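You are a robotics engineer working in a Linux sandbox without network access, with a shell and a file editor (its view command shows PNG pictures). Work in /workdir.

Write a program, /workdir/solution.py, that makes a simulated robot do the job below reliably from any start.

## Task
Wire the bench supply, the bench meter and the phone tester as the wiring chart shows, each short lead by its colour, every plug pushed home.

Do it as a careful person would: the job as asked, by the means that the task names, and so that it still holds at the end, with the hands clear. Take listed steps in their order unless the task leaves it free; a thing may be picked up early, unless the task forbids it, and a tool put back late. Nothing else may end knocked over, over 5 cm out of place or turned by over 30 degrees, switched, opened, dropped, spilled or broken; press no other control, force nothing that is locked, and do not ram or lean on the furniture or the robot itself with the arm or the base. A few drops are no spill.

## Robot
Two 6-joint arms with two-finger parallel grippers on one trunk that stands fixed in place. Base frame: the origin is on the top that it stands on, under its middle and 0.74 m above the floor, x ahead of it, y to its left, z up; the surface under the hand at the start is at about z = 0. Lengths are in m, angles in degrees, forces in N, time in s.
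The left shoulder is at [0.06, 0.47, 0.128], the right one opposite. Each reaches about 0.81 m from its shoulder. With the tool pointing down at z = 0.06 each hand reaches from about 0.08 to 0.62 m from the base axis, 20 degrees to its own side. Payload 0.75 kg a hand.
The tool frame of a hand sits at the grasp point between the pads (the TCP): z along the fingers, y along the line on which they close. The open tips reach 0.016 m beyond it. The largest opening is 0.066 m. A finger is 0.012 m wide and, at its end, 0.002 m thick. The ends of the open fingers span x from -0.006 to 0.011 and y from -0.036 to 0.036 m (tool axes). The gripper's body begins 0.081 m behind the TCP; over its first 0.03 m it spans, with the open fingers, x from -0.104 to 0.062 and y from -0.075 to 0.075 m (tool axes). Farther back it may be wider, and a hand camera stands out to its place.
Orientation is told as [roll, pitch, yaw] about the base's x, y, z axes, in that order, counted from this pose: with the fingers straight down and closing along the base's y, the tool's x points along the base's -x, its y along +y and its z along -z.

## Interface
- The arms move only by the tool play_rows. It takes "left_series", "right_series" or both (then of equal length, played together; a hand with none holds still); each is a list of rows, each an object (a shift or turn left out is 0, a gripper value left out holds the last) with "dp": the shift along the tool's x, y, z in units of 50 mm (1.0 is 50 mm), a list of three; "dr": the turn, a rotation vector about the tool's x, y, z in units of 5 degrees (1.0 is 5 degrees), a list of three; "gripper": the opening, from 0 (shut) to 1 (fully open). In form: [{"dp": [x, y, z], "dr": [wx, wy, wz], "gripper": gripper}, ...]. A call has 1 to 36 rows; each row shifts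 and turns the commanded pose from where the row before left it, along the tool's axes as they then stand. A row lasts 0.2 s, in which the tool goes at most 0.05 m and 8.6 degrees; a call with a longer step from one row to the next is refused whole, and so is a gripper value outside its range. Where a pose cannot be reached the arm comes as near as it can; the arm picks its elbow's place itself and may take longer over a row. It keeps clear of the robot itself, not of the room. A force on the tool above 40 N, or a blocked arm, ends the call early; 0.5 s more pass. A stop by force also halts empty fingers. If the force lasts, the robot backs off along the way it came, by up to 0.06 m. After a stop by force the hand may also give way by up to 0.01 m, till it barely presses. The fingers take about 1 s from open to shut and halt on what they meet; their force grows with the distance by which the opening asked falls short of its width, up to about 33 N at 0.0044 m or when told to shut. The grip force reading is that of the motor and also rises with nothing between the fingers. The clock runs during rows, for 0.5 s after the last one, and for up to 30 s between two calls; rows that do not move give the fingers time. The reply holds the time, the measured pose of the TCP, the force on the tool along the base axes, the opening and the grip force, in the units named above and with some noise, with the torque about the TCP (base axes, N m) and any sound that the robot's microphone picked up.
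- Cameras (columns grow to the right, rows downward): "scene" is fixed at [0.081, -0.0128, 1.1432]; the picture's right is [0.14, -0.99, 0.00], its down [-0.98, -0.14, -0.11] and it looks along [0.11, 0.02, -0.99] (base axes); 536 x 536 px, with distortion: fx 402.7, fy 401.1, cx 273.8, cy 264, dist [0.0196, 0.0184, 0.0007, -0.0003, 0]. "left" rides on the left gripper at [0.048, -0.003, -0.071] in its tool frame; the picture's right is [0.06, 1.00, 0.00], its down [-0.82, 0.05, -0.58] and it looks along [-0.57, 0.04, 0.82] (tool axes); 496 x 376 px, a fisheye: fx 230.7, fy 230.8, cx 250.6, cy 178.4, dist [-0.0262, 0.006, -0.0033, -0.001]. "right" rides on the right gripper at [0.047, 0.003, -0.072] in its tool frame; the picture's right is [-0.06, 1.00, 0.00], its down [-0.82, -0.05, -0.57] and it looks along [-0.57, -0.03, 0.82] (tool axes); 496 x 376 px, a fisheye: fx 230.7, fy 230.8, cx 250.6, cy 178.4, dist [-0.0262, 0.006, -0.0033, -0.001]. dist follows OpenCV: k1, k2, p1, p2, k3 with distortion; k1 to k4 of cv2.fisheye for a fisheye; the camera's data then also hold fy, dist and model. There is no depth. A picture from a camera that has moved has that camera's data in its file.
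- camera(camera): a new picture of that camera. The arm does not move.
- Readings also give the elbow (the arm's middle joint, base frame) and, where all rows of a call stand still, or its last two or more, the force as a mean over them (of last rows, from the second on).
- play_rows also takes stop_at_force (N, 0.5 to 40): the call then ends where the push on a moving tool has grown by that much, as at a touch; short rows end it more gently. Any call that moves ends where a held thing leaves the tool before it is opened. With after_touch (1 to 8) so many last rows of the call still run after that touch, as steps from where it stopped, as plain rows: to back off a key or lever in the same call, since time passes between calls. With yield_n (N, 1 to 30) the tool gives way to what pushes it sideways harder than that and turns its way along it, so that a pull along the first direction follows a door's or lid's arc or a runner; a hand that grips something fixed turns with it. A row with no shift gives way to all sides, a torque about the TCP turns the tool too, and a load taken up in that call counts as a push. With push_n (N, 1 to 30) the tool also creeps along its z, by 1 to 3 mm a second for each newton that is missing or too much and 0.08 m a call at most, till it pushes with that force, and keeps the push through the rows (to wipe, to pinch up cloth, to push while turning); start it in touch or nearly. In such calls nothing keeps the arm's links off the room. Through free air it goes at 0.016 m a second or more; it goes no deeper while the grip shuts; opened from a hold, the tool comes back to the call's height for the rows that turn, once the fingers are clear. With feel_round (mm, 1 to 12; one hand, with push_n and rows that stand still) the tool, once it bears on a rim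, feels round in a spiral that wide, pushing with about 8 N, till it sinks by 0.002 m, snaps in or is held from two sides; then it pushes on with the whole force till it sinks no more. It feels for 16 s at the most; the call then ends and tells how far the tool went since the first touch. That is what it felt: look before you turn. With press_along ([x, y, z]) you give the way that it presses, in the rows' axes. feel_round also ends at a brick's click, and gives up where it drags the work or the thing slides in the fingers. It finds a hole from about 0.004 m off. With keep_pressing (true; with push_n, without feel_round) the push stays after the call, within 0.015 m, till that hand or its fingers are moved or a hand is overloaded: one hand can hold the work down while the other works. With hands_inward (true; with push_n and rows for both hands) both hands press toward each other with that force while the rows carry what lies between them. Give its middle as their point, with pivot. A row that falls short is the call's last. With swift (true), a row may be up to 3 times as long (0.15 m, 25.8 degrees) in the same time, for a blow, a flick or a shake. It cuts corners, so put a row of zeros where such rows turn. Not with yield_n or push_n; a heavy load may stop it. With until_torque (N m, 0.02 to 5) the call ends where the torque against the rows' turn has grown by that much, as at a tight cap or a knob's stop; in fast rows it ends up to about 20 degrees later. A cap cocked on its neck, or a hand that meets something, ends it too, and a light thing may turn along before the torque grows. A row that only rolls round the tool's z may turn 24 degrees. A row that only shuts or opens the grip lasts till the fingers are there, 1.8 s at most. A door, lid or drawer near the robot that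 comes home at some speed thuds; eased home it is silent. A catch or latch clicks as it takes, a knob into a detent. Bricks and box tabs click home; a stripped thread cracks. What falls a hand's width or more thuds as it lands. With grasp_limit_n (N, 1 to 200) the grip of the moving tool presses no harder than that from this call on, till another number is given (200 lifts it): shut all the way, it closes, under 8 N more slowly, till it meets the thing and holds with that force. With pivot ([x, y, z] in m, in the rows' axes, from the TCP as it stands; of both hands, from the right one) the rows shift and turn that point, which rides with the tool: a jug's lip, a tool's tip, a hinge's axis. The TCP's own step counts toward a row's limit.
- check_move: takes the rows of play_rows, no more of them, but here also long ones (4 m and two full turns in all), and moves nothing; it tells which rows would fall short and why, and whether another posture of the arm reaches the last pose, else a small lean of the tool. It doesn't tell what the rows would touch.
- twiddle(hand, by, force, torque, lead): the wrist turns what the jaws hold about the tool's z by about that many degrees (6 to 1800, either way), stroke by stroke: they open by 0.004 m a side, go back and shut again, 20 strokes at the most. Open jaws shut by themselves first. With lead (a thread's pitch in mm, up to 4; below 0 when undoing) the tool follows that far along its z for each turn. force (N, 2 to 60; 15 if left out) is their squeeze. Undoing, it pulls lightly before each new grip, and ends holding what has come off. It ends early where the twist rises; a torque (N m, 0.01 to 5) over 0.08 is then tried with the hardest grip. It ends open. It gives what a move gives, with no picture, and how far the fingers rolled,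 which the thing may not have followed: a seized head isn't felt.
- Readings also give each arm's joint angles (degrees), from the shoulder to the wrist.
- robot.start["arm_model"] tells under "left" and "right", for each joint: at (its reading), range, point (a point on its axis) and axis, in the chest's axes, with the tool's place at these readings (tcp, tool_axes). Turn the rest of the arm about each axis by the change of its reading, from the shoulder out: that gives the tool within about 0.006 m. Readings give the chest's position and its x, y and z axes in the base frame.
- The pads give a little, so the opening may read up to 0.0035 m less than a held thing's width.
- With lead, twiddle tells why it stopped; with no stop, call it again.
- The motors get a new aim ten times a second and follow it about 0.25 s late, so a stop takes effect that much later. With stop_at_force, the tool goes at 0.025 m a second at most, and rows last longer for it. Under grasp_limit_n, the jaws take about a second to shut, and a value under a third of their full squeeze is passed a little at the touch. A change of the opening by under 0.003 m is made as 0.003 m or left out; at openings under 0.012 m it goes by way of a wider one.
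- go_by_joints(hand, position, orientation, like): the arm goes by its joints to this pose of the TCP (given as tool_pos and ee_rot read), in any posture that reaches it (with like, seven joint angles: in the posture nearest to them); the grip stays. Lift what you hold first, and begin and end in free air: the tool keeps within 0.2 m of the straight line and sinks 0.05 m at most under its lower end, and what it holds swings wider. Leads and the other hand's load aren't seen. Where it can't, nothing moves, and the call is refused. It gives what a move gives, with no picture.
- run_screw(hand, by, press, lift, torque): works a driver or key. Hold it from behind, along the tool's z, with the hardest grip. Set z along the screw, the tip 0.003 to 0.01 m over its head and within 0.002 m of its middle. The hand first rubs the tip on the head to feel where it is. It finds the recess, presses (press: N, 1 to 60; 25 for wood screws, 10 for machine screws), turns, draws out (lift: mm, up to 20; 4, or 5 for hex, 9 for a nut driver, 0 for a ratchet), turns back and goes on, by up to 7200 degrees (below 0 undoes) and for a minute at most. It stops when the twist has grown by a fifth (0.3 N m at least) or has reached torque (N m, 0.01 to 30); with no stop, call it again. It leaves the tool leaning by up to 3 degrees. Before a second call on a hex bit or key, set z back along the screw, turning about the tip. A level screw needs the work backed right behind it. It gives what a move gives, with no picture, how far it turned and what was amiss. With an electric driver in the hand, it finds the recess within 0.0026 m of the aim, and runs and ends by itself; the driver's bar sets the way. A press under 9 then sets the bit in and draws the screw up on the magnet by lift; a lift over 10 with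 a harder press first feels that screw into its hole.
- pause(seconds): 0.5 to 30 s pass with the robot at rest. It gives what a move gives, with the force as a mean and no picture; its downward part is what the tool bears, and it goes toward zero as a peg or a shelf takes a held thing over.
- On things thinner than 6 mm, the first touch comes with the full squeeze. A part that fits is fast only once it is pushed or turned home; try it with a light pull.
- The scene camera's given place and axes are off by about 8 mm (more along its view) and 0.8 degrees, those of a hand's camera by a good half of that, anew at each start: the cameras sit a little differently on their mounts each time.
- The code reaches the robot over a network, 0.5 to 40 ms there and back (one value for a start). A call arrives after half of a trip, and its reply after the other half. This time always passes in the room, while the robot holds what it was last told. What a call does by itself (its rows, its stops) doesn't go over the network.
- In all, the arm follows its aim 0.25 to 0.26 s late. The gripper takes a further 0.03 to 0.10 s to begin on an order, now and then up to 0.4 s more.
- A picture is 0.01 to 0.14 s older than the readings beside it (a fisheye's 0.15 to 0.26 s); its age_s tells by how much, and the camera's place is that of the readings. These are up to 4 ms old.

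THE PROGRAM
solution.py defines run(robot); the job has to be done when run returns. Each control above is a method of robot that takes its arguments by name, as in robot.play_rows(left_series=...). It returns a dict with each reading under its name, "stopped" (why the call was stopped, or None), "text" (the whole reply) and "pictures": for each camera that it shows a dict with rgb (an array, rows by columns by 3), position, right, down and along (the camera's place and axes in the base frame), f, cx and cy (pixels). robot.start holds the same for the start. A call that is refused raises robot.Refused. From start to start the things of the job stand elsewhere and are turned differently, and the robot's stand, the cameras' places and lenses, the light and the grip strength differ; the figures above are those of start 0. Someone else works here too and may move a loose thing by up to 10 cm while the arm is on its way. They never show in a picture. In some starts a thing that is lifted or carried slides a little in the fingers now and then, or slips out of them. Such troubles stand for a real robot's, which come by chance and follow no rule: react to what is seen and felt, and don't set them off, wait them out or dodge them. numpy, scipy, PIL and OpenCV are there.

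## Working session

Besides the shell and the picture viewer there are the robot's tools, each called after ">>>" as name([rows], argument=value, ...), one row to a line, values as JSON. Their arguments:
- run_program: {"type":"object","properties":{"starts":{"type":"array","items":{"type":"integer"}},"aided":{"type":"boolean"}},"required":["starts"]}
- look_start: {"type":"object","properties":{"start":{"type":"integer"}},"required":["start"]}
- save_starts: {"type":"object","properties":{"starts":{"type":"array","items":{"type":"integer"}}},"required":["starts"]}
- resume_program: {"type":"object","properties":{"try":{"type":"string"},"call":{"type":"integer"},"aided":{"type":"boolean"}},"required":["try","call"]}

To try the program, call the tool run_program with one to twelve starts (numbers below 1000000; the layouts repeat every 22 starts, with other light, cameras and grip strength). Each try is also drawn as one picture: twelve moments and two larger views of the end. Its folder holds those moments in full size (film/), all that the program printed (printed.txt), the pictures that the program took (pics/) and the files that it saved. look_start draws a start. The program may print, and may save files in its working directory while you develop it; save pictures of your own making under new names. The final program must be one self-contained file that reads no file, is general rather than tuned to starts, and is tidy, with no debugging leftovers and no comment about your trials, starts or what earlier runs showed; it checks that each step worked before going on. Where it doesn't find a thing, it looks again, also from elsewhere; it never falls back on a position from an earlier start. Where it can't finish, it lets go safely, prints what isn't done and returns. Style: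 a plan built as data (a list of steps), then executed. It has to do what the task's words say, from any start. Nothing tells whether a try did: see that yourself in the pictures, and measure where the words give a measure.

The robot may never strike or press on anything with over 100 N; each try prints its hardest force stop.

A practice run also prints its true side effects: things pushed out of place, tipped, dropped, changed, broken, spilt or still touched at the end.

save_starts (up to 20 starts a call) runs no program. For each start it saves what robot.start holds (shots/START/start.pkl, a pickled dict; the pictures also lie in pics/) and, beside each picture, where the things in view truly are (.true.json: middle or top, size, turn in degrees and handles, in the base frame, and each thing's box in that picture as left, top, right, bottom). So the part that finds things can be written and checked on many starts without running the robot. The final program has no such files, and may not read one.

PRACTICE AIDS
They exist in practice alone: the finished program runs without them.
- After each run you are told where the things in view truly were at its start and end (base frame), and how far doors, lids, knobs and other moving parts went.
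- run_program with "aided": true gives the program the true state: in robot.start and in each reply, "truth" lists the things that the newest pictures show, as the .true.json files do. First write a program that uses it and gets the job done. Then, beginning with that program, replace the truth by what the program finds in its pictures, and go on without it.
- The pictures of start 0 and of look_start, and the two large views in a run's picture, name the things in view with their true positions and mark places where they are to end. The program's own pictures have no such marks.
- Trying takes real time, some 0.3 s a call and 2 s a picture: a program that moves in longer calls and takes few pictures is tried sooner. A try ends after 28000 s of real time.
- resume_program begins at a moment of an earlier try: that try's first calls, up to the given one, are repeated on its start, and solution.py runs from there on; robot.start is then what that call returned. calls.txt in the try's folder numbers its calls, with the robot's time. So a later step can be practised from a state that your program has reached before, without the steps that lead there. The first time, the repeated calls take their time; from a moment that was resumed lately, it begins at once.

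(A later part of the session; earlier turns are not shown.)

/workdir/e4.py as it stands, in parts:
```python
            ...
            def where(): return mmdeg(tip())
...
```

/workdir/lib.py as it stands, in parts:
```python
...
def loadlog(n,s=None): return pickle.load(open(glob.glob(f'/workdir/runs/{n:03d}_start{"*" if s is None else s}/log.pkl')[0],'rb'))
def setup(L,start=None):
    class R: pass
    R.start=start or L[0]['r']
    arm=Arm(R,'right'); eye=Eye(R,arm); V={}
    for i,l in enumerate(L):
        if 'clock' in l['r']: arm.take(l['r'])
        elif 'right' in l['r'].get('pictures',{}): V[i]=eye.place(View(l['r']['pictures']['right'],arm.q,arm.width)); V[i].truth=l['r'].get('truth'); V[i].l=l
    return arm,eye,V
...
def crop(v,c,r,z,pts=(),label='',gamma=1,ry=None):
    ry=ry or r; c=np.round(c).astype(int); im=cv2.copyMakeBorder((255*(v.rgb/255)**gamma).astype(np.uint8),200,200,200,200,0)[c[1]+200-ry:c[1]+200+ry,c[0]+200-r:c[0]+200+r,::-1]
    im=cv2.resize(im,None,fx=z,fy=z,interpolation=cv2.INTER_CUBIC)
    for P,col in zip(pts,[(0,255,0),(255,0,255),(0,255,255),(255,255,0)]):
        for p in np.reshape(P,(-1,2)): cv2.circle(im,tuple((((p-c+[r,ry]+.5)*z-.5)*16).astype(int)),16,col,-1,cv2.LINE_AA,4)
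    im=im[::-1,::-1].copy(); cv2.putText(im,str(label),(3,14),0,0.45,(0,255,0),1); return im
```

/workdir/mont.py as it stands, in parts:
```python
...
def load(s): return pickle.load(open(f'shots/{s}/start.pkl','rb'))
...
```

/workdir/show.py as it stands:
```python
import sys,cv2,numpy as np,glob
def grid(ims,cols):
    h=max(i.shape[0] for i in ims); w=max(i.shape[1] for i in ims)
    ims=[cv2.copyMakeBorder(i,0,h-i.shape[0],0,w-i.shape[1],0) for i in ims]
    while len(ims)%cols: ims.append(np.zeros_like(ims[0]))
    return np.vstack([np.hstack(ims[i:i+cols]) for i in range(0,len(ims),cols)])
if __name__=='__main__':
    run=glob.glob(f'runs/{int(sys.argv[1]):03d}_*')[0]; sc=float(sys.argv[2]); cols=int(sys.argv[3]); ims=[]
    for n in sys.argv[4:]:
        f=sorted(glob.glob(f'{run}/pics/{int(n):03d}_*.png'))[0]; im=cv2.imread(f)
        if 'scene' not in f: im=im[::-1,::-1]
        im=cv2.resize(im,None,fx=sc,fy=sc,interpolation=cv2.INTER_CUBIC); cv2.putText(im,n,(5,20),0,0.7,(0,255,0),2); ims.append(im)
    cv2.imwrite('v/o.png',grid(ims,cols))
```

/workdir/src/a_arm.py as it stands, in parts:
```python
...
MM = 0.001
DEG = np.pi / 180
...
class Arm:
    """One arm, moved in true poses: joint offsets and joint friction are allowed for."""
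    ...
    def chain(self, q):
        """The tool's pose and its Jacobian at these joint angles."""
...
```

>>> run_program(starts=[1,2,7], aided=true)

```text
start 1: the program ran to its end; ended at 174 s after 111 calls; force stops 0; side effects: none; picture: runs/010_start1/film.png
truly, at the start (base frame, m): short yellow lead middle [0.171, 0.103, 0.003]; yellow test plug middle [0.291, 0.112, 0.006], turned -113.0 degrees; yellow test plug middle [0.247, 0.009, 0.006], turned -113.0 degrees; short blue lead middle [0.209, -0.039, 0.003]; blue test plug middle [0.333, -0.046, 0.006], turned -124.0 degrees; blue test plug middle [0.27, -0.139, 0.006], turned -124.0 degrees; short red lead middle [0.203, -0.214, 0.003]; red test plug middle [0.323, -0.199, 0.006], turned -110.0 degrees; red test plug middle [0.284, -0.304, 0.006], turned -110.0 degrees; short black lead middle [0.215, -0.297, 0.003]; black test plug middle [0.327, -0.254, 0.006], turned -97.0 degrees; black test plug middle [0.314, -0.365, 0.006], turned -97.0 degrees; teal sleeve middle [0.326, 0.485, 0.027], turned -78.0 degrees; power bank leaflet middle [0.575, 0.37, 0.133], turned -90.0 degrees; phone tester middle [0.461, -0.305, 0.047], turned -90.0 degrees; steel cradle middle [0.326, 0.37, 0.012], turned -90.0 degrees
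truly, at the end (base frame, m): short yellow lead middle [0.171, 0.103, 0.003]; yellow test plug middle [0.291, 0.112, 0.006], turned -113.0 degrees; yellow test plug middle [0.247, 0.009, 0.006], turned -113.0 degrees; short blue lead middle [0.209, -0.039, 0.003]; blue test plug middle [0.333, -0.046, 0.006], turned -124.0 degrees; blue test plug middle [0.27, -0.139, 0.006], turned -124.0 degrees; short red lead middle [0.203, -0.214, 0.003]; red test plug middle [0.323, -0.199, 0.006], turned -110.0 degrees; red test plug middle [0.284, -0.304, 0.006], turned -110.0 degrees; short black lead middle [0.215, -0.297, 0.003]; black test plug middle [0.327, -0.254, 0.006], turned -97.0 degrees; black test plug middle [0.314, -0.365, 0.006], turned -97.0 degrees; green cell middle [0.205, 0.19, 0.038], turned -90.0 degrees; green cell middle [0.248, 0.19, 0.038], turned -90.0 degrees; green cell middle [0.291, 0.19, 0.038], turned -90.0 degrees; wooden cell stand middle [0.291, 0.19, 0.011], turned -90.0 degrees

start 2: the program ran to its end; ended at 173 s after 111 calls; force stops 0; side effects: none; picture: runs/010_start2/film.png
truly, at the start (base frame, m): short yellow lead middle [0.221, 0.036, 0.003]; yellow test plug middle [0.309, 0.117, 0.006], turned -75.0 degrees; yellow test plug middle [0.338, 0.009, 0.006], turned -75.0 degrees; short blue lead middle [0.214, -0.1, 0.003]; blue test plug middle [0.32, -0.042, 0.006], turned -89.0 degrees; blue test plug middle [0.322, -0.154, 0.006], turned -89.0 degrees; short red lead middle [0.196, -0.246, 0.003]; red test plug middle [0.307, -0.197, 0.006], turned -94.0 degrees; red test plug middle [0.299, -0.309, 0.006], turned -94.0 degrees; short black lead middle [0.226, -0.33, 0.003]; black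 test plug middle [0.334, -0.276, 0.006], turned -91.0 degrees; black test plug middle [0.332, -0.388, 0.006], turned -91.0 degrees; teal sleeve middle [0.326, 0.485, 0.027], turned -78.0 degrees; power bank leaflet middle [0.575, 0.37, 0.133], turned -90.0 degrees; phone tester middle [0.44, -0.307, 0.047], turned -92.0 degrees; steel cradle middle [0.326, 0.37, 0.012], turned -90.0 degrees
truly, at the end (base frame, m): short yellow lead middle [0.221, 0.036, 0.003]; yellow test plug middle [0.309, 0.117, 0.006], turned -75.0 degrees; yellow test plug middle [0.338, 0.009, 0.006], turned -75.0 degrees; short blue lead middle [0.214, -0.1, 0.003]; blue test plug middle [0.32, -0.042, 0.006], turned -89.0 degrees; blue test plug middle [0.322, -0.154, 0.006], turned -89.0 degrees; short red lead middle [0.196, -0.246, 0.003]; red test plug middle [0.307, -0.197, 0.006], turned -94.0 degrees; red test plug middle [0.299, -0.309, 0.006], turned -94.0 degrees; short black lead middle [0.226, -0.33, 0.003]; black test plug middle [0.334, -0.276, 0.006], turned -91.0 degrees; black test plug middle [0.332, -0.388, 0.006], turned -91.0 degrees; green cell middle [0.205, 0.19, 0.038], turned -90.0 degrees; green cell middle [0.248, 0.19, 0.038], turned -90.0 degrees; green cell middle [0.291, 0.19, 0.038], turned -90.0 degrees; wooden cell stand middle [0.291, 0.19, 0.011], turned -90.0 degrees

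start 7: the program ran to its end; ended at 173 s after 111 calls; force stops 0; side effects: none; picture: runs/010_start7/film.png
truly, at the start (base frame, m): short yellow lead middle [0.194, 0.017, 0.003]; yellow test plug middle [0.314, 0.028, 0.006], turned -113.0 degrees; yellow test plug middle [0.271, -0.076, 0.006], turned -113.0 degrees; short blue lead middle [0.183, -0.197, 0.003]; blue test plug middle [0.281, -0.127, 0.006], turned -82.0 degrees; blue test plug middle [0.296, -0.238, 0.006], turned -83.0 degrees; short red lead middle [0.201, -0.26, 0.003]; red test plug middle [0.29, -0.177, 0.006], turned -72.0 degrees; red test plug middle [0.318, -0.286, 0.006], turned -76.0 degrees; short black lead middle [0.312, -0.464, 0.003]; black test plug middle [0.416, -0.402, 0.006], turned -87.0 degrees; black test plug middle [0.422, -0.514, 0.006], turned -87.0 degrees; teal sleeve middle [0.326, 0.485, 0.027], turned -78.0 degrees; black cell shell middle [0.221, 0.48, 0.018], turned -82.0 degrees; steel cradle middle [0.326, 0.37, 0.012], turned -90.0 degrees; phone tester middle [0.46, -0.309, 0.047], turned -88.0 degrees
truly, at the end (base frame, m): short yellow lead middle [0.194, 0.017, 0.003]; yellow test plug middle [0.314, 0.028, 0.006], turned -113.0 degrees; yellow test plug middle [0.271, -0.076, 0.006], turned -113.0 degrees; short blue lead middle [0.183, -0.197, 0.003]; blue test plug middle [0.281, -0.127, 0.006], turned -82.0 degrees; blue test plug middle [0.296, -0.238, 0.006], turned -83.0 degrees; short red lead middle [0.201, -0.26, 0.003]; red test plug middle [0.29, -0.177, 0.006], turned -72.0 degrees; red test plug middle [0.318, -0.286, 0.006], turned -76.0 degrees; short black lead middle [0.312, -0.464, 0.003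]; black test plug middle [0.416, -0.402, 0.006], turned -87.0 degrees; black test plug middle [0.422, -0.514, 0.006], turned -87.0 degrees; green cell middle [0.205, 0.19, 0.038], turned -90.0 degrees; green cell middle [0.248, 0.19, 0.038], turned -90.0 degrees; green cell middle [0.291, 0.19, 0.038], turned -90.0 degrees; wooden cell stand middle [0.291, 0.19, 0.011], turned -90.0 degrees
```

```bash
cd /workdir && grep -v '^left\|^chest' runs/010_start1/out.txt | head -14; cat > t22.py <<'E'
from lib import *
for st in (1,2,7):
    S,D=pickle.load(open(f'runs/010_start{st}/lags.pkl','rb'))
    class R: start=S
    a=Arm(R,'right'); print('start',st)
    for k in range(0,len(D),10):
        d=D[k:k+10]; lag=np.array([x[2] for x in d])/DEG; s=np.array([x[3] for x in d]); t,J=a.chain(d[0][1])
        print(t.p.round(2),' | '.join('%5.2f %5.2f'%(lag[s[:,j]<0,j].mean(),lag[s[:,j]>0,j].mean()) for j in range(6)),J[2,1:5].round(2),(d[0][1][1]/DEG).round(),
          np.array([np.r_[lag[s[:,j]<0,j]-lag[s[:,j]<0,j].mean(),lag[s[:,j]>0,j]-lag[s[:,j]>0,j].mean()].std() for j in range(6)]).round(2))
for x in D[70:80]: print(x[0],(x[2]/DEG).round(2),x[3])
E
python3 t22.py
```

```text
1 clock: 1.2
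right_tool_pos: [0.2821, -0.3493, 0.2456]
right_ee_rot: [-0.5, -8.5, -0.1]
right_force: [6.3, 2.4, 4.2]
right_wrist_torque: [-0.05, 0.2, 0.02]
right_gripper_width: 0.066
right_grip_force: 0.0
right_joint angles: [32.4, -24.7, 0.0, 111.3, -5.0, 86.5, 32.6]
right_elbow: [0.0001, -0.5081, 0.425]
start 1
[ 0.2  -0.45  0.09] -0.67 -0.53 | -0.38  0.69 | -0.72  0.05 |  0.15  0.34 | -0.48  0.01 | -0.77 -0.48 [-0.14 -0.36 -0.01 -0.06] -58.0 [0.31 0.19 0.06 0.21 0.07 0.38]
[ 0.3  -0.55  0.1 ] -0.14  0.15 | -1.07  0.04 | -0.75  0.06 | -0.00  0.16 | -0.27  0.13 |  0.00  0.17 [-0.25 -0.3   0.04 -0.03] -21.0 [0.11 0.12 0.06 0.16 0.1  0.18]
[ 0.42 -0.52  0.11] -0.05  0.16 | -1.49 -0.06 | -0.68  0.02 | -0.31 -0.06 | -0.23  0.08 |  0.13  0.30 [-0.36 -0.33 -0.02 -0.05] -4.0 [0.17 0.05 0.09 0.31 0.18 0.34]
[ 0.36 -0.34  0.12] -0.42  0.01 | -1.33 -0.03 | -0.59  0.13 | -0.04  0.32 | -0.37 -0.03 | -0.24  0.06 [-0.32 -0.32 -0.03 -0.05] -11.0 [0.1  0.07 0.09 0.17 0.09 0.21]
[ 0.24 -0.23  0.12] -0.26  0.22 | -1.18  0.18 | -0.57  0.03 | -0.24 -0.03 | -0.38 -0.08 |  0.11  0.14 [-0.3  -0.35 -0.02 -0.08] -20.0 [0.08 0.07 0.09 0.17 0.12 0.22]
[ 0.38 -0.18  0.12] -0.15  0.18 | -1.92 -0.11 | -0.65  0.00 | -0.16  0.08 | -0.22 -0.02 | -0.06  0.26 [-0.43 -0.32 -0.05 -0.03] 8.0 [0.07 0.08 0.12 0.14 0.13 0.1 ]
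[ 0.21 -0.08  0.09] -0.34  0.13 | -2.20 -0.10 | -0.87  0.24 | -0.32  0.15 | -0.41  0.32 | -0.37  0.23 [-0.42 -0.26 -0.06  0.03] 20.0 [0.09 0.1  0.18 0.13 0.18 0.12]
[ 0.39 -0.03  0.13] -0.34  0.07 | -2.51 -0.23 | -0.56 -0.14 | -0.02  0.15 | -0.34  0.16 | -0.24 -0.09 [-0.55 -0.34 -0.06 -0.04] 32.0 [0.03 0.07 0.2  0.14 0.1  0.12]
[0.28 0.08 0.08] -0.33  0.05 | -2.53 -0.51 | -0.53 -0.48 | -0.13  0.11 | -0.18  0.24 | -0.33  0.07 [-0.59 -0.33 -0.06 -0.02] 49.0 [0.06 0.23 0.36 0.11 0.19 0.09]
[0.18 0.09 0.09] -0.28  0.04 | -2.89 -0.53 | -0.41  0.23 | -0.17  0.12 | -0.51 -0.10 | -0.36  0.05 [-0.57 -0.33 -0.06 -0.03] 41.0 [0.07 0.11 0.19 0.15 0.12 0.17]
start 2
[ 0.2  -0.45  0.09] -0.24 -0.54 | -0.42  0.87 | -0.68 -0.16 |  0.07  0.20 | -0.23 -0.09 | -0.38 -0.75 [-0.14 -0.36 -0.01 -0.06] -58.0 [0.35 0.15 0.09 0.18 0.1  0.42]
[ 0.3  -0.55  0.1 ] -0.14  0.21 | -1.22  0.17 | -0.78 -0.00 |  0.01  0.27 | -0.13  0.21 |  0.22  0.03 [-0.25 -0.3   0.04 -0.03] -21.0 [0.13 0.16 0.06 0.15 0.19 0.15]
[ 0.42 -0.52  0.11] -0.17  0.14 | -1.62  0.15 | -0.85 -0.08 | -0.22  0.15 | -0.17  0.28 | -0.02  0.12 [-0.36 -0.33 -0.02 -0.05] -5.0 [0.09 0.09 0.12 0.18 0.17 0.23]
[ 0.36 -0.34  0.12] -0.25  0.04 | -1.56  0.05 | -0.86 -0.10 |  0.05  0.09 | -0.13  0.24 | -0.27  0.16 [-0.32 -0.32 -0.03 -0.04] -11.0 [0.06 0.12 0.12 0.13 0.12 0.11]
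[ 0.24 -0.23  0.12] -0.44  0.04 | -1.51  0.23 | -0.53 -0.11 |  0.00  0.31 | -0.28  0.07 | -0.33 -0.19 [-0.3  -0.35 -0.02 -0.08] -20.0 [0.07 0.09 0.17 0.16 0.11 0.18]
[ 0.38 -0.18  0.12] -0.15  0.05 | -2.12 -0.01 | -0.87  0.02 | -0.31  0.12 | -0.31  0.27 | -0.18  0.04 [-0.43 -0.32 -0.05 -0.03] 9.0 [0.09 0.04 0.09 0.19 0.11 0.23]
[ 0.21 -0.08  0.09] -0.23 -0.03 | -2.52 -0.23 | -0.78  0.08 | -0.21  0.16 | -0.30  0.34 | -0.38 -0.09 [-0.41 -0.26 -0.06  0.03] 20.0 [0.11 0.09 0.15 0.11 0.14 0.17]
[ 0.4  -0.03  0.13] -0.14  0.00 | -2.55 -0.18 | -0.84 -0.21 | -0.17  0.21 | -0.16  0.27 | -0.33  0.10 [-0.55 -0.34 -0.06 -0.04] 32.0 [0.04 0.16 0.32 0.11 0.25 0.09]
[0.28 0.08 0.08] -0.31  0.00 | -2.89 -0.46 | -0.82 -0.38 | -0.15  0.16 | -0.27  0.25 | -0.36 -0.09 [-0.59 -0.32 -0.06 -0.02] 49.0 [0.06 0.21 0.36 0.1  0.29 0.09]
[0.18 0.09 0.09] -0.30 -0.00 | -3.16 -0.35 | -0.78  0.10 | -0.18  0.18 | -0.40  0.18 | -0.46  0.02 [-0.57 -0.33 -0.06 -0.03] 41.0 [0.07 0.1  0.18 0.11 0.09 0.1 ]
start 7
[ 0.19 -0.45  0.09] -0.72  1.10 | -0.46  1.06 | -0.80 -0.03 | -0.79  0.31 | -0.49  0.32 | -0.71  1.27 [-0.14 -0.36 -0.01 -0.06] -58.0 [0.53 0.15 0.11 0.26 0.19 0.58]
[ 0.3  -0.55  0.1 ] -0.10  0.20 | -1.19  0.05 | -0.84  0.12 | -0.19  0.27 | -0.27  0.32 |  0.17  0.38 [-0.25 -0.3   0.04 -0.03] -21.0 [0.14 0.07 0.12 0.22 0.19 0.25]
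[ 0.42 -0.52  0.11] -0.19  0.16 | -1.73 -0.10 | -0.84  0.20 | -0.18  0.08 | -0.18  0.32 | -0.04  0.13 [-0.36 -0.33 -0.02 -0.05] -5.0 [0.1  0.08 0.11 0.17 0.14 0.17]
[ 0.36 -0.34  0.12] -0.07  0.28 | -1.45 -0.11 | -0.80 -0.10 | -0.14  0.00 | -0.10  0.28 |  0.05  0.37 [-0.32 -0.32 -0.03 -0.04] -11.0 [0.11 0.1  0.13 0.11 0.09 0.15]
[ 0.24 -0.23  0.12] -0.12  0.08 | -1.14  0.21 | -0.98 -0.14 |  0.17  0.12 | -0.17  0.39 |  0.06 -0.21 [-0.3  -0.35 -0.02 -0.07] -20.0 [0.08 0.12 0.13 0.12 0.17 0.14]
[ 0.38 -0.18  0.12] -0.12  0.13 | -2.00 -0.06 | -0.98 -0.06 | -0.22  0.19 | -0.13  0.31 | -0.09 -0.01 [-0.43 -0.32 -0.05 -0.03] 8.0 [0.05 0.09 0.14 0.13 0.17 0.14]
[ 0.21 -0.08  0.09] -0.29  0.07 | -2.41 -0.18 | -0.99  0.19 | -0.14  0.17 | -0.18  0.42 | -0.34 -0.10 [-0.42 -0.26 -0.06  0.03] 20.0 [0.05 0.05 0.05 0.09 0.05 0.1 ]
[ 0.39 -0.03  0.13] -0.22  0.13 | -2.33 -0.14 | -1.22 -0.59 | -0.15  0.20 |  0.21  0.64 | -0.38 -0.13 [-0.55 -0.34 -0.06 -0.04] 31.0 [0.08 0.09 0.16 0.11 0.11 0.08]
[0.28 0.08 0.08] -0.26  0.05 | -2.77 -0.39 | -0.93 -0.41 | -0.20  0.24 | -0.24  0.38 | -0.26 -0.19 [-0.59 -0.32 -0.06 -0.02] 49.0 [0.04 0.22 0.36 0.08 0.22 0.11]
[0.18 0.09 0.09] -0.26  0.04 | -2.72 -0.40 | -0.93 -0.29 | -0.08  0.32 | -0.08  0.27 | -0.34 -0.15 [-0.57 -0.33 -0.06 -0.03] 41.0 [0.06 0.21 0.44 0.12 0.35 0.15]
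big [-0.21 -2.36 -1.41 -0.16  0.18 -0.1 ] [-1 -1 -1 -1 -1  1]
small [-0.31 -2.38 -1.49  0.03  0.12 -0.27] [-1 -1 -1 -1 -1  1]
small [-0.13 -2.2  -1.14 -0.12  0.35 -0.15] [-1 -1 -1 -1 -1  1]
small [-0.13 -2.29 -1.08 -0.24  0.21 -0.13] [-1 -1 -1 -1 -1  1]
big [ 0.13 -0.1  -0.69  0.03  0.68 -0.39] [ 1  1  1  1  1 -1]
small [ 0.18  0.02 -0.68  0.16  0.78 -0.31] [ 1  1  1  1  1 -1]
small [ 0.09 -0.17 -0.64  0.28  0.63 -0.33] [ 1  1  1  1  1 -1]
small [-0.01 -0.16 -0.55  0.39  0.72 -0.36] [ 1  1  1  1  1 -1]
big [ 0.24 -2.44 -0.39 -0.26  0.18  0.01] [ 1 -1  1 -1 -1  1]
big [-0.31 -0.3  -0.99  0.15  0.38 -0.49] [-1  1 -1  1  1 -1]
```

```bash
cd /workdir && cat > t23.py <<'E'
from lib import *
for st in (7,2):
    S,D=pickle.load(open(f'runs/010_start{st}/lags.pkl','rb'))
    class R: start=S
    a=Arm(R,'right'); print('start',st)
    for k in ([0,30,50,70,80] if st==7 else [50]):
        for i,x in enumerate(D[k:k+8]):
            s=np.sin(x[1][1]); lo=np.array([-.2,-1.76-1.55*s,-.85,-.15,-.2,-.15]); hi=np.array([.12,-.02-.65*s,0,.16,.3,.1])
            t,J=a.chain(x[1]); r=x[2]-np.where(x[3]>0,hi,lo)*DEG; U=np.repeat([MM,DEG],3)
            print(x[0][0],'res',(J@r/U).round(1), *(('asked',(J@(x[3]*.12*DEG)/U).round(1),'dq',((x[1]-D[k+i-1][1])*x[3]/DEG).round(2)) if x[0]=='small' else ()))
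E
python3 t23.py | tr -s ' '
```

```text
start 7
b res [ 1.5 -0.7 -1.2 -0. 0.1 0.1]
s res [ 1.2 -0.8 -0.8 -0.1 0.2 0. ] asked [-0.3 0. -0.9 0. 0.1 -0. ] dq [0.02 0.09 0.24 0.05 0.34 0.01]
s res [ 0.9 -1. -0.6 -0.1 0.3 -0.1] asked [-0.3 0. -0.9 0. 0.1 -0. ] dq [0.34 0.12 0.18 0.29 0.32 0.49]
s res [ 0.6 -1. -0.5 -0.1 0.4 -0.1] asked [-0.3 0. -0.9 0. 0.1 -0. ] dq [-0. 0.1 0.17 0.01 0.25 -0. ]
b res [ 0. 0.5 -0.5 -0.1 -0.3 -0.1]
s res [-0. 0.7 -0.8 -0.2 -0. -0. ] asked [ 0.2 -0.1 1. -0. -0.2 0. ] dq [0.01 0.44 0.02 0.09 0.02 0.1 ]
s res [-0. 0.6 -0.1 -0.2 -0.1 -0. ] asked [ 0.2 -0.1 1. -0. -0.2 0. ] dq [-0. 0. 0.04 0.01 -0.01 -0. ]
s res [ 0.1 0.5 0.5 -0.3 -0.3 -0. ] asked [ 0.2 -0.1 1. -0. -0.2 0. ] dq [ 0.01 -0. 0.09 -0.01 0.1 -0. ]
b res [ 1.7 1.2 1.1 0. -0.3 0.1]
s res [ 1.1 0.4 1.2 0. -0.2 -0.1] asked [-0.8 -0.9 -0.1 0.1 0.1 -0.3] dq [0.07 0. 0.03 0.13 0.02 0.01]
s res [ 0.6 0.6 0.1 -0.1 -0.1 -0.1] asked [-0.8 -0.9 -0.2 0.1 0.1 -0.3] dq [0.23 0.26 0.06 0.2 0.09 0. ]
s res [ 0.2 0.4 0. 0.1 -0.1 -0.1] asked [-0.8 -0.9 -0.1 0.1 0.1 -0.3] dq [ 0. 0.01 -0. -0.12 0.21 0.29]
b res [ 0.3 0.6 1.2 0.1 -0.3 0.1]
s res [-0.7 0.2 0.8 0.2 0.1 -0.2] asked [ 0.7 1. 0.2 -0.1 -0.2 0.3] dq [0.17 0.13 0.11 0.41 0.42 0.2 ]
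s res [-1. 0.3 0.8 0.1 -0. 0. ] asked [ 0.7 1.1 0.2 -0.1 -0.2 0.3] dq [ 0.05 0.22 0.25 -0.01 -0.02 0.02]
s res [-1.4 0.2 0.5 0.1 0.1 -0.3] asked [ 0.7 1.1 0.2 -0.1 -0.2 0.3] dq [0.05 0.08 0.11 0.02 0.28 0.6 ]
b res [ 0.2 0.2 0.1 -0.1 0.1 -0.1]
s res [-0.1 0.5 0.1 -0.1 0. 0.1] asked [ 0.7 -1. 0.4 -0. -0.1 0.1] dq [ 0.18 0.05 0.02 0.08 -0.02 0.01]
s res [-0.1 0.4 0.8 -0. -0.2 0.1] asked [ 0.7 -1. 0.4 -0. -0.1 0.1] dq [ 0.16 -0.03 0. -0.03 0.01 0.26]
s res [-0.3 0.4 0.6 0. -0.2 -0.1] asked [ 0.7 -1. 0.4 -0. -0.1 0.1] dq [0.17 0.11 0.07 0.05 0.11 0.43]
b res [0.6 0.9 0.5 0. 0.2 0.1]
s res [ 0.2 0.9 -0.1 0.2 -0.1 0.2] asked [-0.8 0.9 -0.4 0. 0.1 -0.1] dq [0.05 0.3 0.53 0.28 0.6 0.01]
s res [ 0.2 0.7 0.3 0.3 -0. -0. ] asked [-0.8 0.9 -0.4 0. 0.1 -0.1] dq [ 0.17 0.17 0.1 0.03 0.08 -0.01]
s res [ 0.3 0.5 -0.4 -0.1 -0.2 0.1] asked [-0.8 0.9 -0.4 0. 0.1 -0.1] dq [-0.01 -0.01 0.11 0.49 0.02 0. ]
b res [ 0.7 0.6 1.1 -0.1 -0. 0. ]
s res [1.1 0.7 1.6 0.1 0.1 0.1] asked [ 1.6 -0.1 2.1 0.3 -0.3 -0.2] dq [0.03 0.1 0.05 0.31 0.06 0.3 ]
s res [-0.8 -0.2 -2.1 -0.6 0.3 0.1] asked [ 1.6 -0.2 2.1 0.3 -0.3 -0.2] dq [ 0.3 0.3 0.47 -0.03 0.34 -0. ]
s res [-0.4 -0.2 -1.4 -0.5 0.1 0.2] asked [ 1.6 -0.2 2.1 0.3 -0.3 -0.2] dq [ 0.12 0.03 0.18 0. -0.02 0.1 ]
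b res [ 1.1 1.2 1.3 -0.1 -0.1 0.2]
s res [ 0.1 1.2 -0.1 -0.2 0.1 0.1] asked [-1.7 -0.2 -1.9 -0.3 0.3 0.2] dq [ 0.07 -0.01 0.11 -0.01 0.02 0.2 ]
s res [0.7 1.4 1.4 0.1 0. 0. ] asked [-1.7 -0.2 -1.8 -0.3 0.3 0.2] dq [ 0.22 0.32 0.09 -0. 0.27 0.1 ]
s res [ 0.7 0.4 0.7 -0. 0.2 -0.1] asked [-1.7 -0.2 -1.8 -0.3 0.3 0.2] dq [0.21 0.11 0.02 0.01 0.03 0.09]
b res [-0.3 0.2 -0.5 -0. 0.2 0.1]
s res [ 0.6 -0.1 -0.8 -0.1 0.2 0.2] asked [-1.4 1.3 -0.6 0.2 0.1 0. ] dq [0.22 0.09 0.11 0.09 0.11 0.3 ]
s res [ 1.1 0.3 -1.3 -0.1 0.1 0.3] asked [-1.4 1.3 -0.6 0.2 0.1 0. ] dq [ 0.13 0.04 0.08 0.22 -0. 0.22]
s res [ 0.2 0.1 -1.4 -0.2 0. 0.3] asked [-1.4 1.3 -0.6 0.2 0.1 0. ] dq [ 0.01 0.07 0.04 0.21 0.32 -0. ]
b res [ 0.9 0.1 0.9 -0.2 -0.1 0. ]
s res [ 1.7 1.6 0.9 0.3 -0.1 -0.1] asked [ 1.2 -1.4 0.7 -0.2 -0.1 -0. ] dq [0.04 0.17 0.23 0.26 0.52 0.29]
s res [ 1.3 1.1 1.1 0.2 -0.2 -0.1] asked [ 1.2 -1.4 0.7 -0.2 -0.1 -0. ] dq [ 0.19 0.05 0. -0. 0.03 0.2 ]
s res [ 1.5 1.5 1.1 0.3 -0.2 0.1] asked [ 1.2 -1.4 0.7 -0.2 -0.1 -0. ] dq [ 0.1 0.05 0.01 0.15 0.38 -0. ]
start 2
b res [-0.1 0. 0.9 -0.1 -0.2 0.3]
s res [-0. 0.5 1.1 0. -0.3 0. ] asked [ 0.7 -1. 0.4 -0. -0.1 0.1] dq [0.19 0.14 0.17 0. 0.1 0.54]
s res [ 0.6 0.2 1.4 -0.1 -0.4 0.1] asked [ 0.7 -1. 0.4 -0. -0.1 0.1] dq [ 0.07 0.13 0.16 0.01 0.11 -0.01]
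s res [-0.1 1.1 1.5 0.4 -0.1 0.1] asked [ 0.7 -1. 0.4 -0. -0.1 0.1] dq [ 0.02 0.05 0.14 0.76 0.01 -0.21]
b res [ 0.2 -0.3 -0.7 -0.2 -0.1 0. ]
s res [ 0.4 -0.6 -1.4 -0.2 0. -0.1] asked [-0.8 0.9 -0.4 0. 0.1 -0.1] dq [0.2 0.03 0.09 0.01 0.07 0.09]
s res [ 0.9 0.3 -0.5 -0. -0. 0.2] asked [-0.8 0.9 -0.4 0. 0.1 -0.1] dq [ 0.17 0.16 0.02 -0.02 0.29 0.5 ]
s res [ 1.5 -0.3 -0.7 -0.1 0.1 0.2] asked [-0.8 0.9 -0.4 0. 0.1 -0.1] dq [ 0.28 0.08 0.07 -0. 0.05 0.39]
```

```bash
cd /workdir
cat > t24.py <<'E'
from lib import *
L=loadlog(9); arm,eye,V=setup(L)
for i,l in enumerate(L):
    if 'heard' in l['r'].get('text',''): print(i,l['name'],l['r'].get('heard'))
ims=[cv2.resize(crop(V[i],(248,188),248,1,label=i,gamma=.7,ry=188),None,fx=1.15,fy=1.15) for i in (91,116,120,197,277,285)]
cv2.imwrite('v/o.png',grid(ims,3))
E
python3 t24.py
```

```text
192 play_rows snap
281 play_rows snap
```

View /workdir/v/o.png

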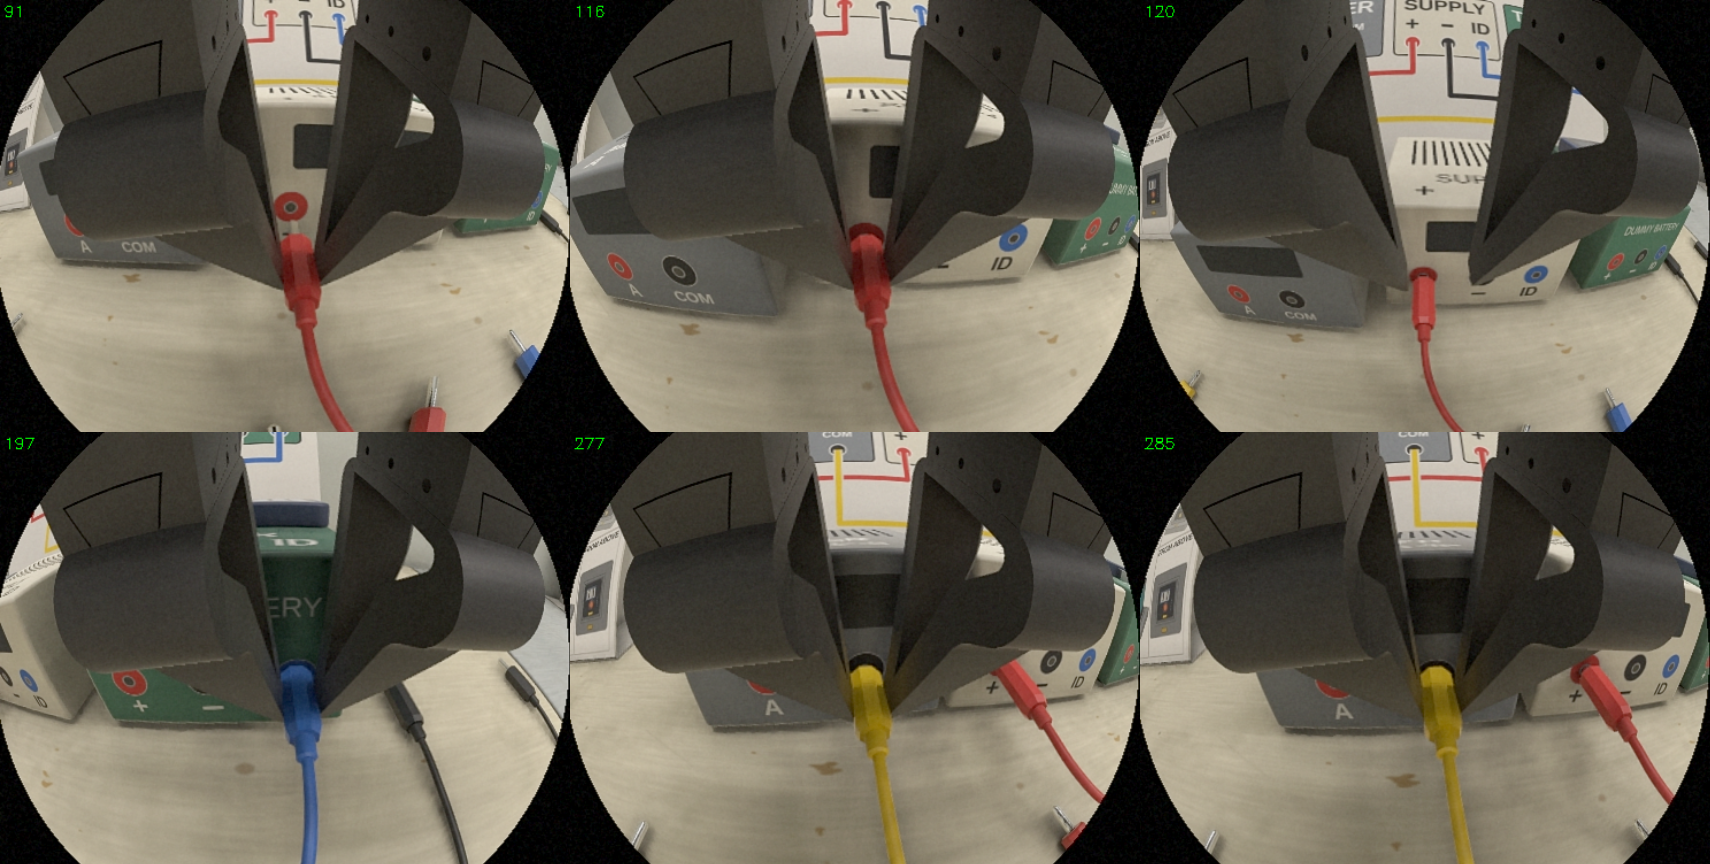

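```bash
cd /workdir && ls runs/009_start7/film; python3 - <<'E'
import json,glob,numpy as np,collections
D=collections.defaultdict(list)
for s in range(22):
    seen=set()
    for f in glob.glob(f'shots/{s}/pics/*.true.json'):
        T=json.load(open(f)); T=T if isinstance(T,list) else T.get('things',T)
        for t in T:
            if t['name'] in seen or 'plug' in t['name'] or 'lead' in t['name']: continue
            seen.add(t['name']); D[t['name']].append(t)
for n,l in D.items():
    c=np.array([t.get('centre',t.get('top')) for t in l]); print(n,len(l),c.min(0),c.max(0),l[0].get('size'),min(t.get('yaw',0) for t in l),max(t.get('yaw',0) for t in l))
E
```

```text
00_0s.png
01_26s.png
02_53s.png
03_71s.png
04_98s.png
05_125s.png
06_158s.png
07_197s.png
08_245s.png
09_289s.png
10_359s.png
11_429s.png
teal sleeve 22 [0.326 0.435 0.027] [0.326 0.485 0.027] [0.05, 0.05, 0.054] -78.0 -78.0
black cell shell 11 [0.221 0.43  0.018] [0.221 0.48  0.018] [0.05, 0.05, 0.036] -82.0 -82.0
steel cradle 22 [0.326 0.32  0.012] [0.326 0.37  0.012] [0.096, 0.096, 0.024] -90.0 -90.0
orange button 2 [0.211 0.37  0.006] [0.211 0.37  0.006] [0.012, 0.012, 0.011] -90.0 -90.0
power bank leaflet 17 [0.575 0.32  0.133] [0.575 0.37  0.133] [0.42, 0.193, 0.265] -90.0 -90.0
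phone tester 14 [ 0.44  -0.368  0.047] [ 0.461 -0.305  0.047] [0.116, 0.11, 0.093] -95.0 -87.0
```

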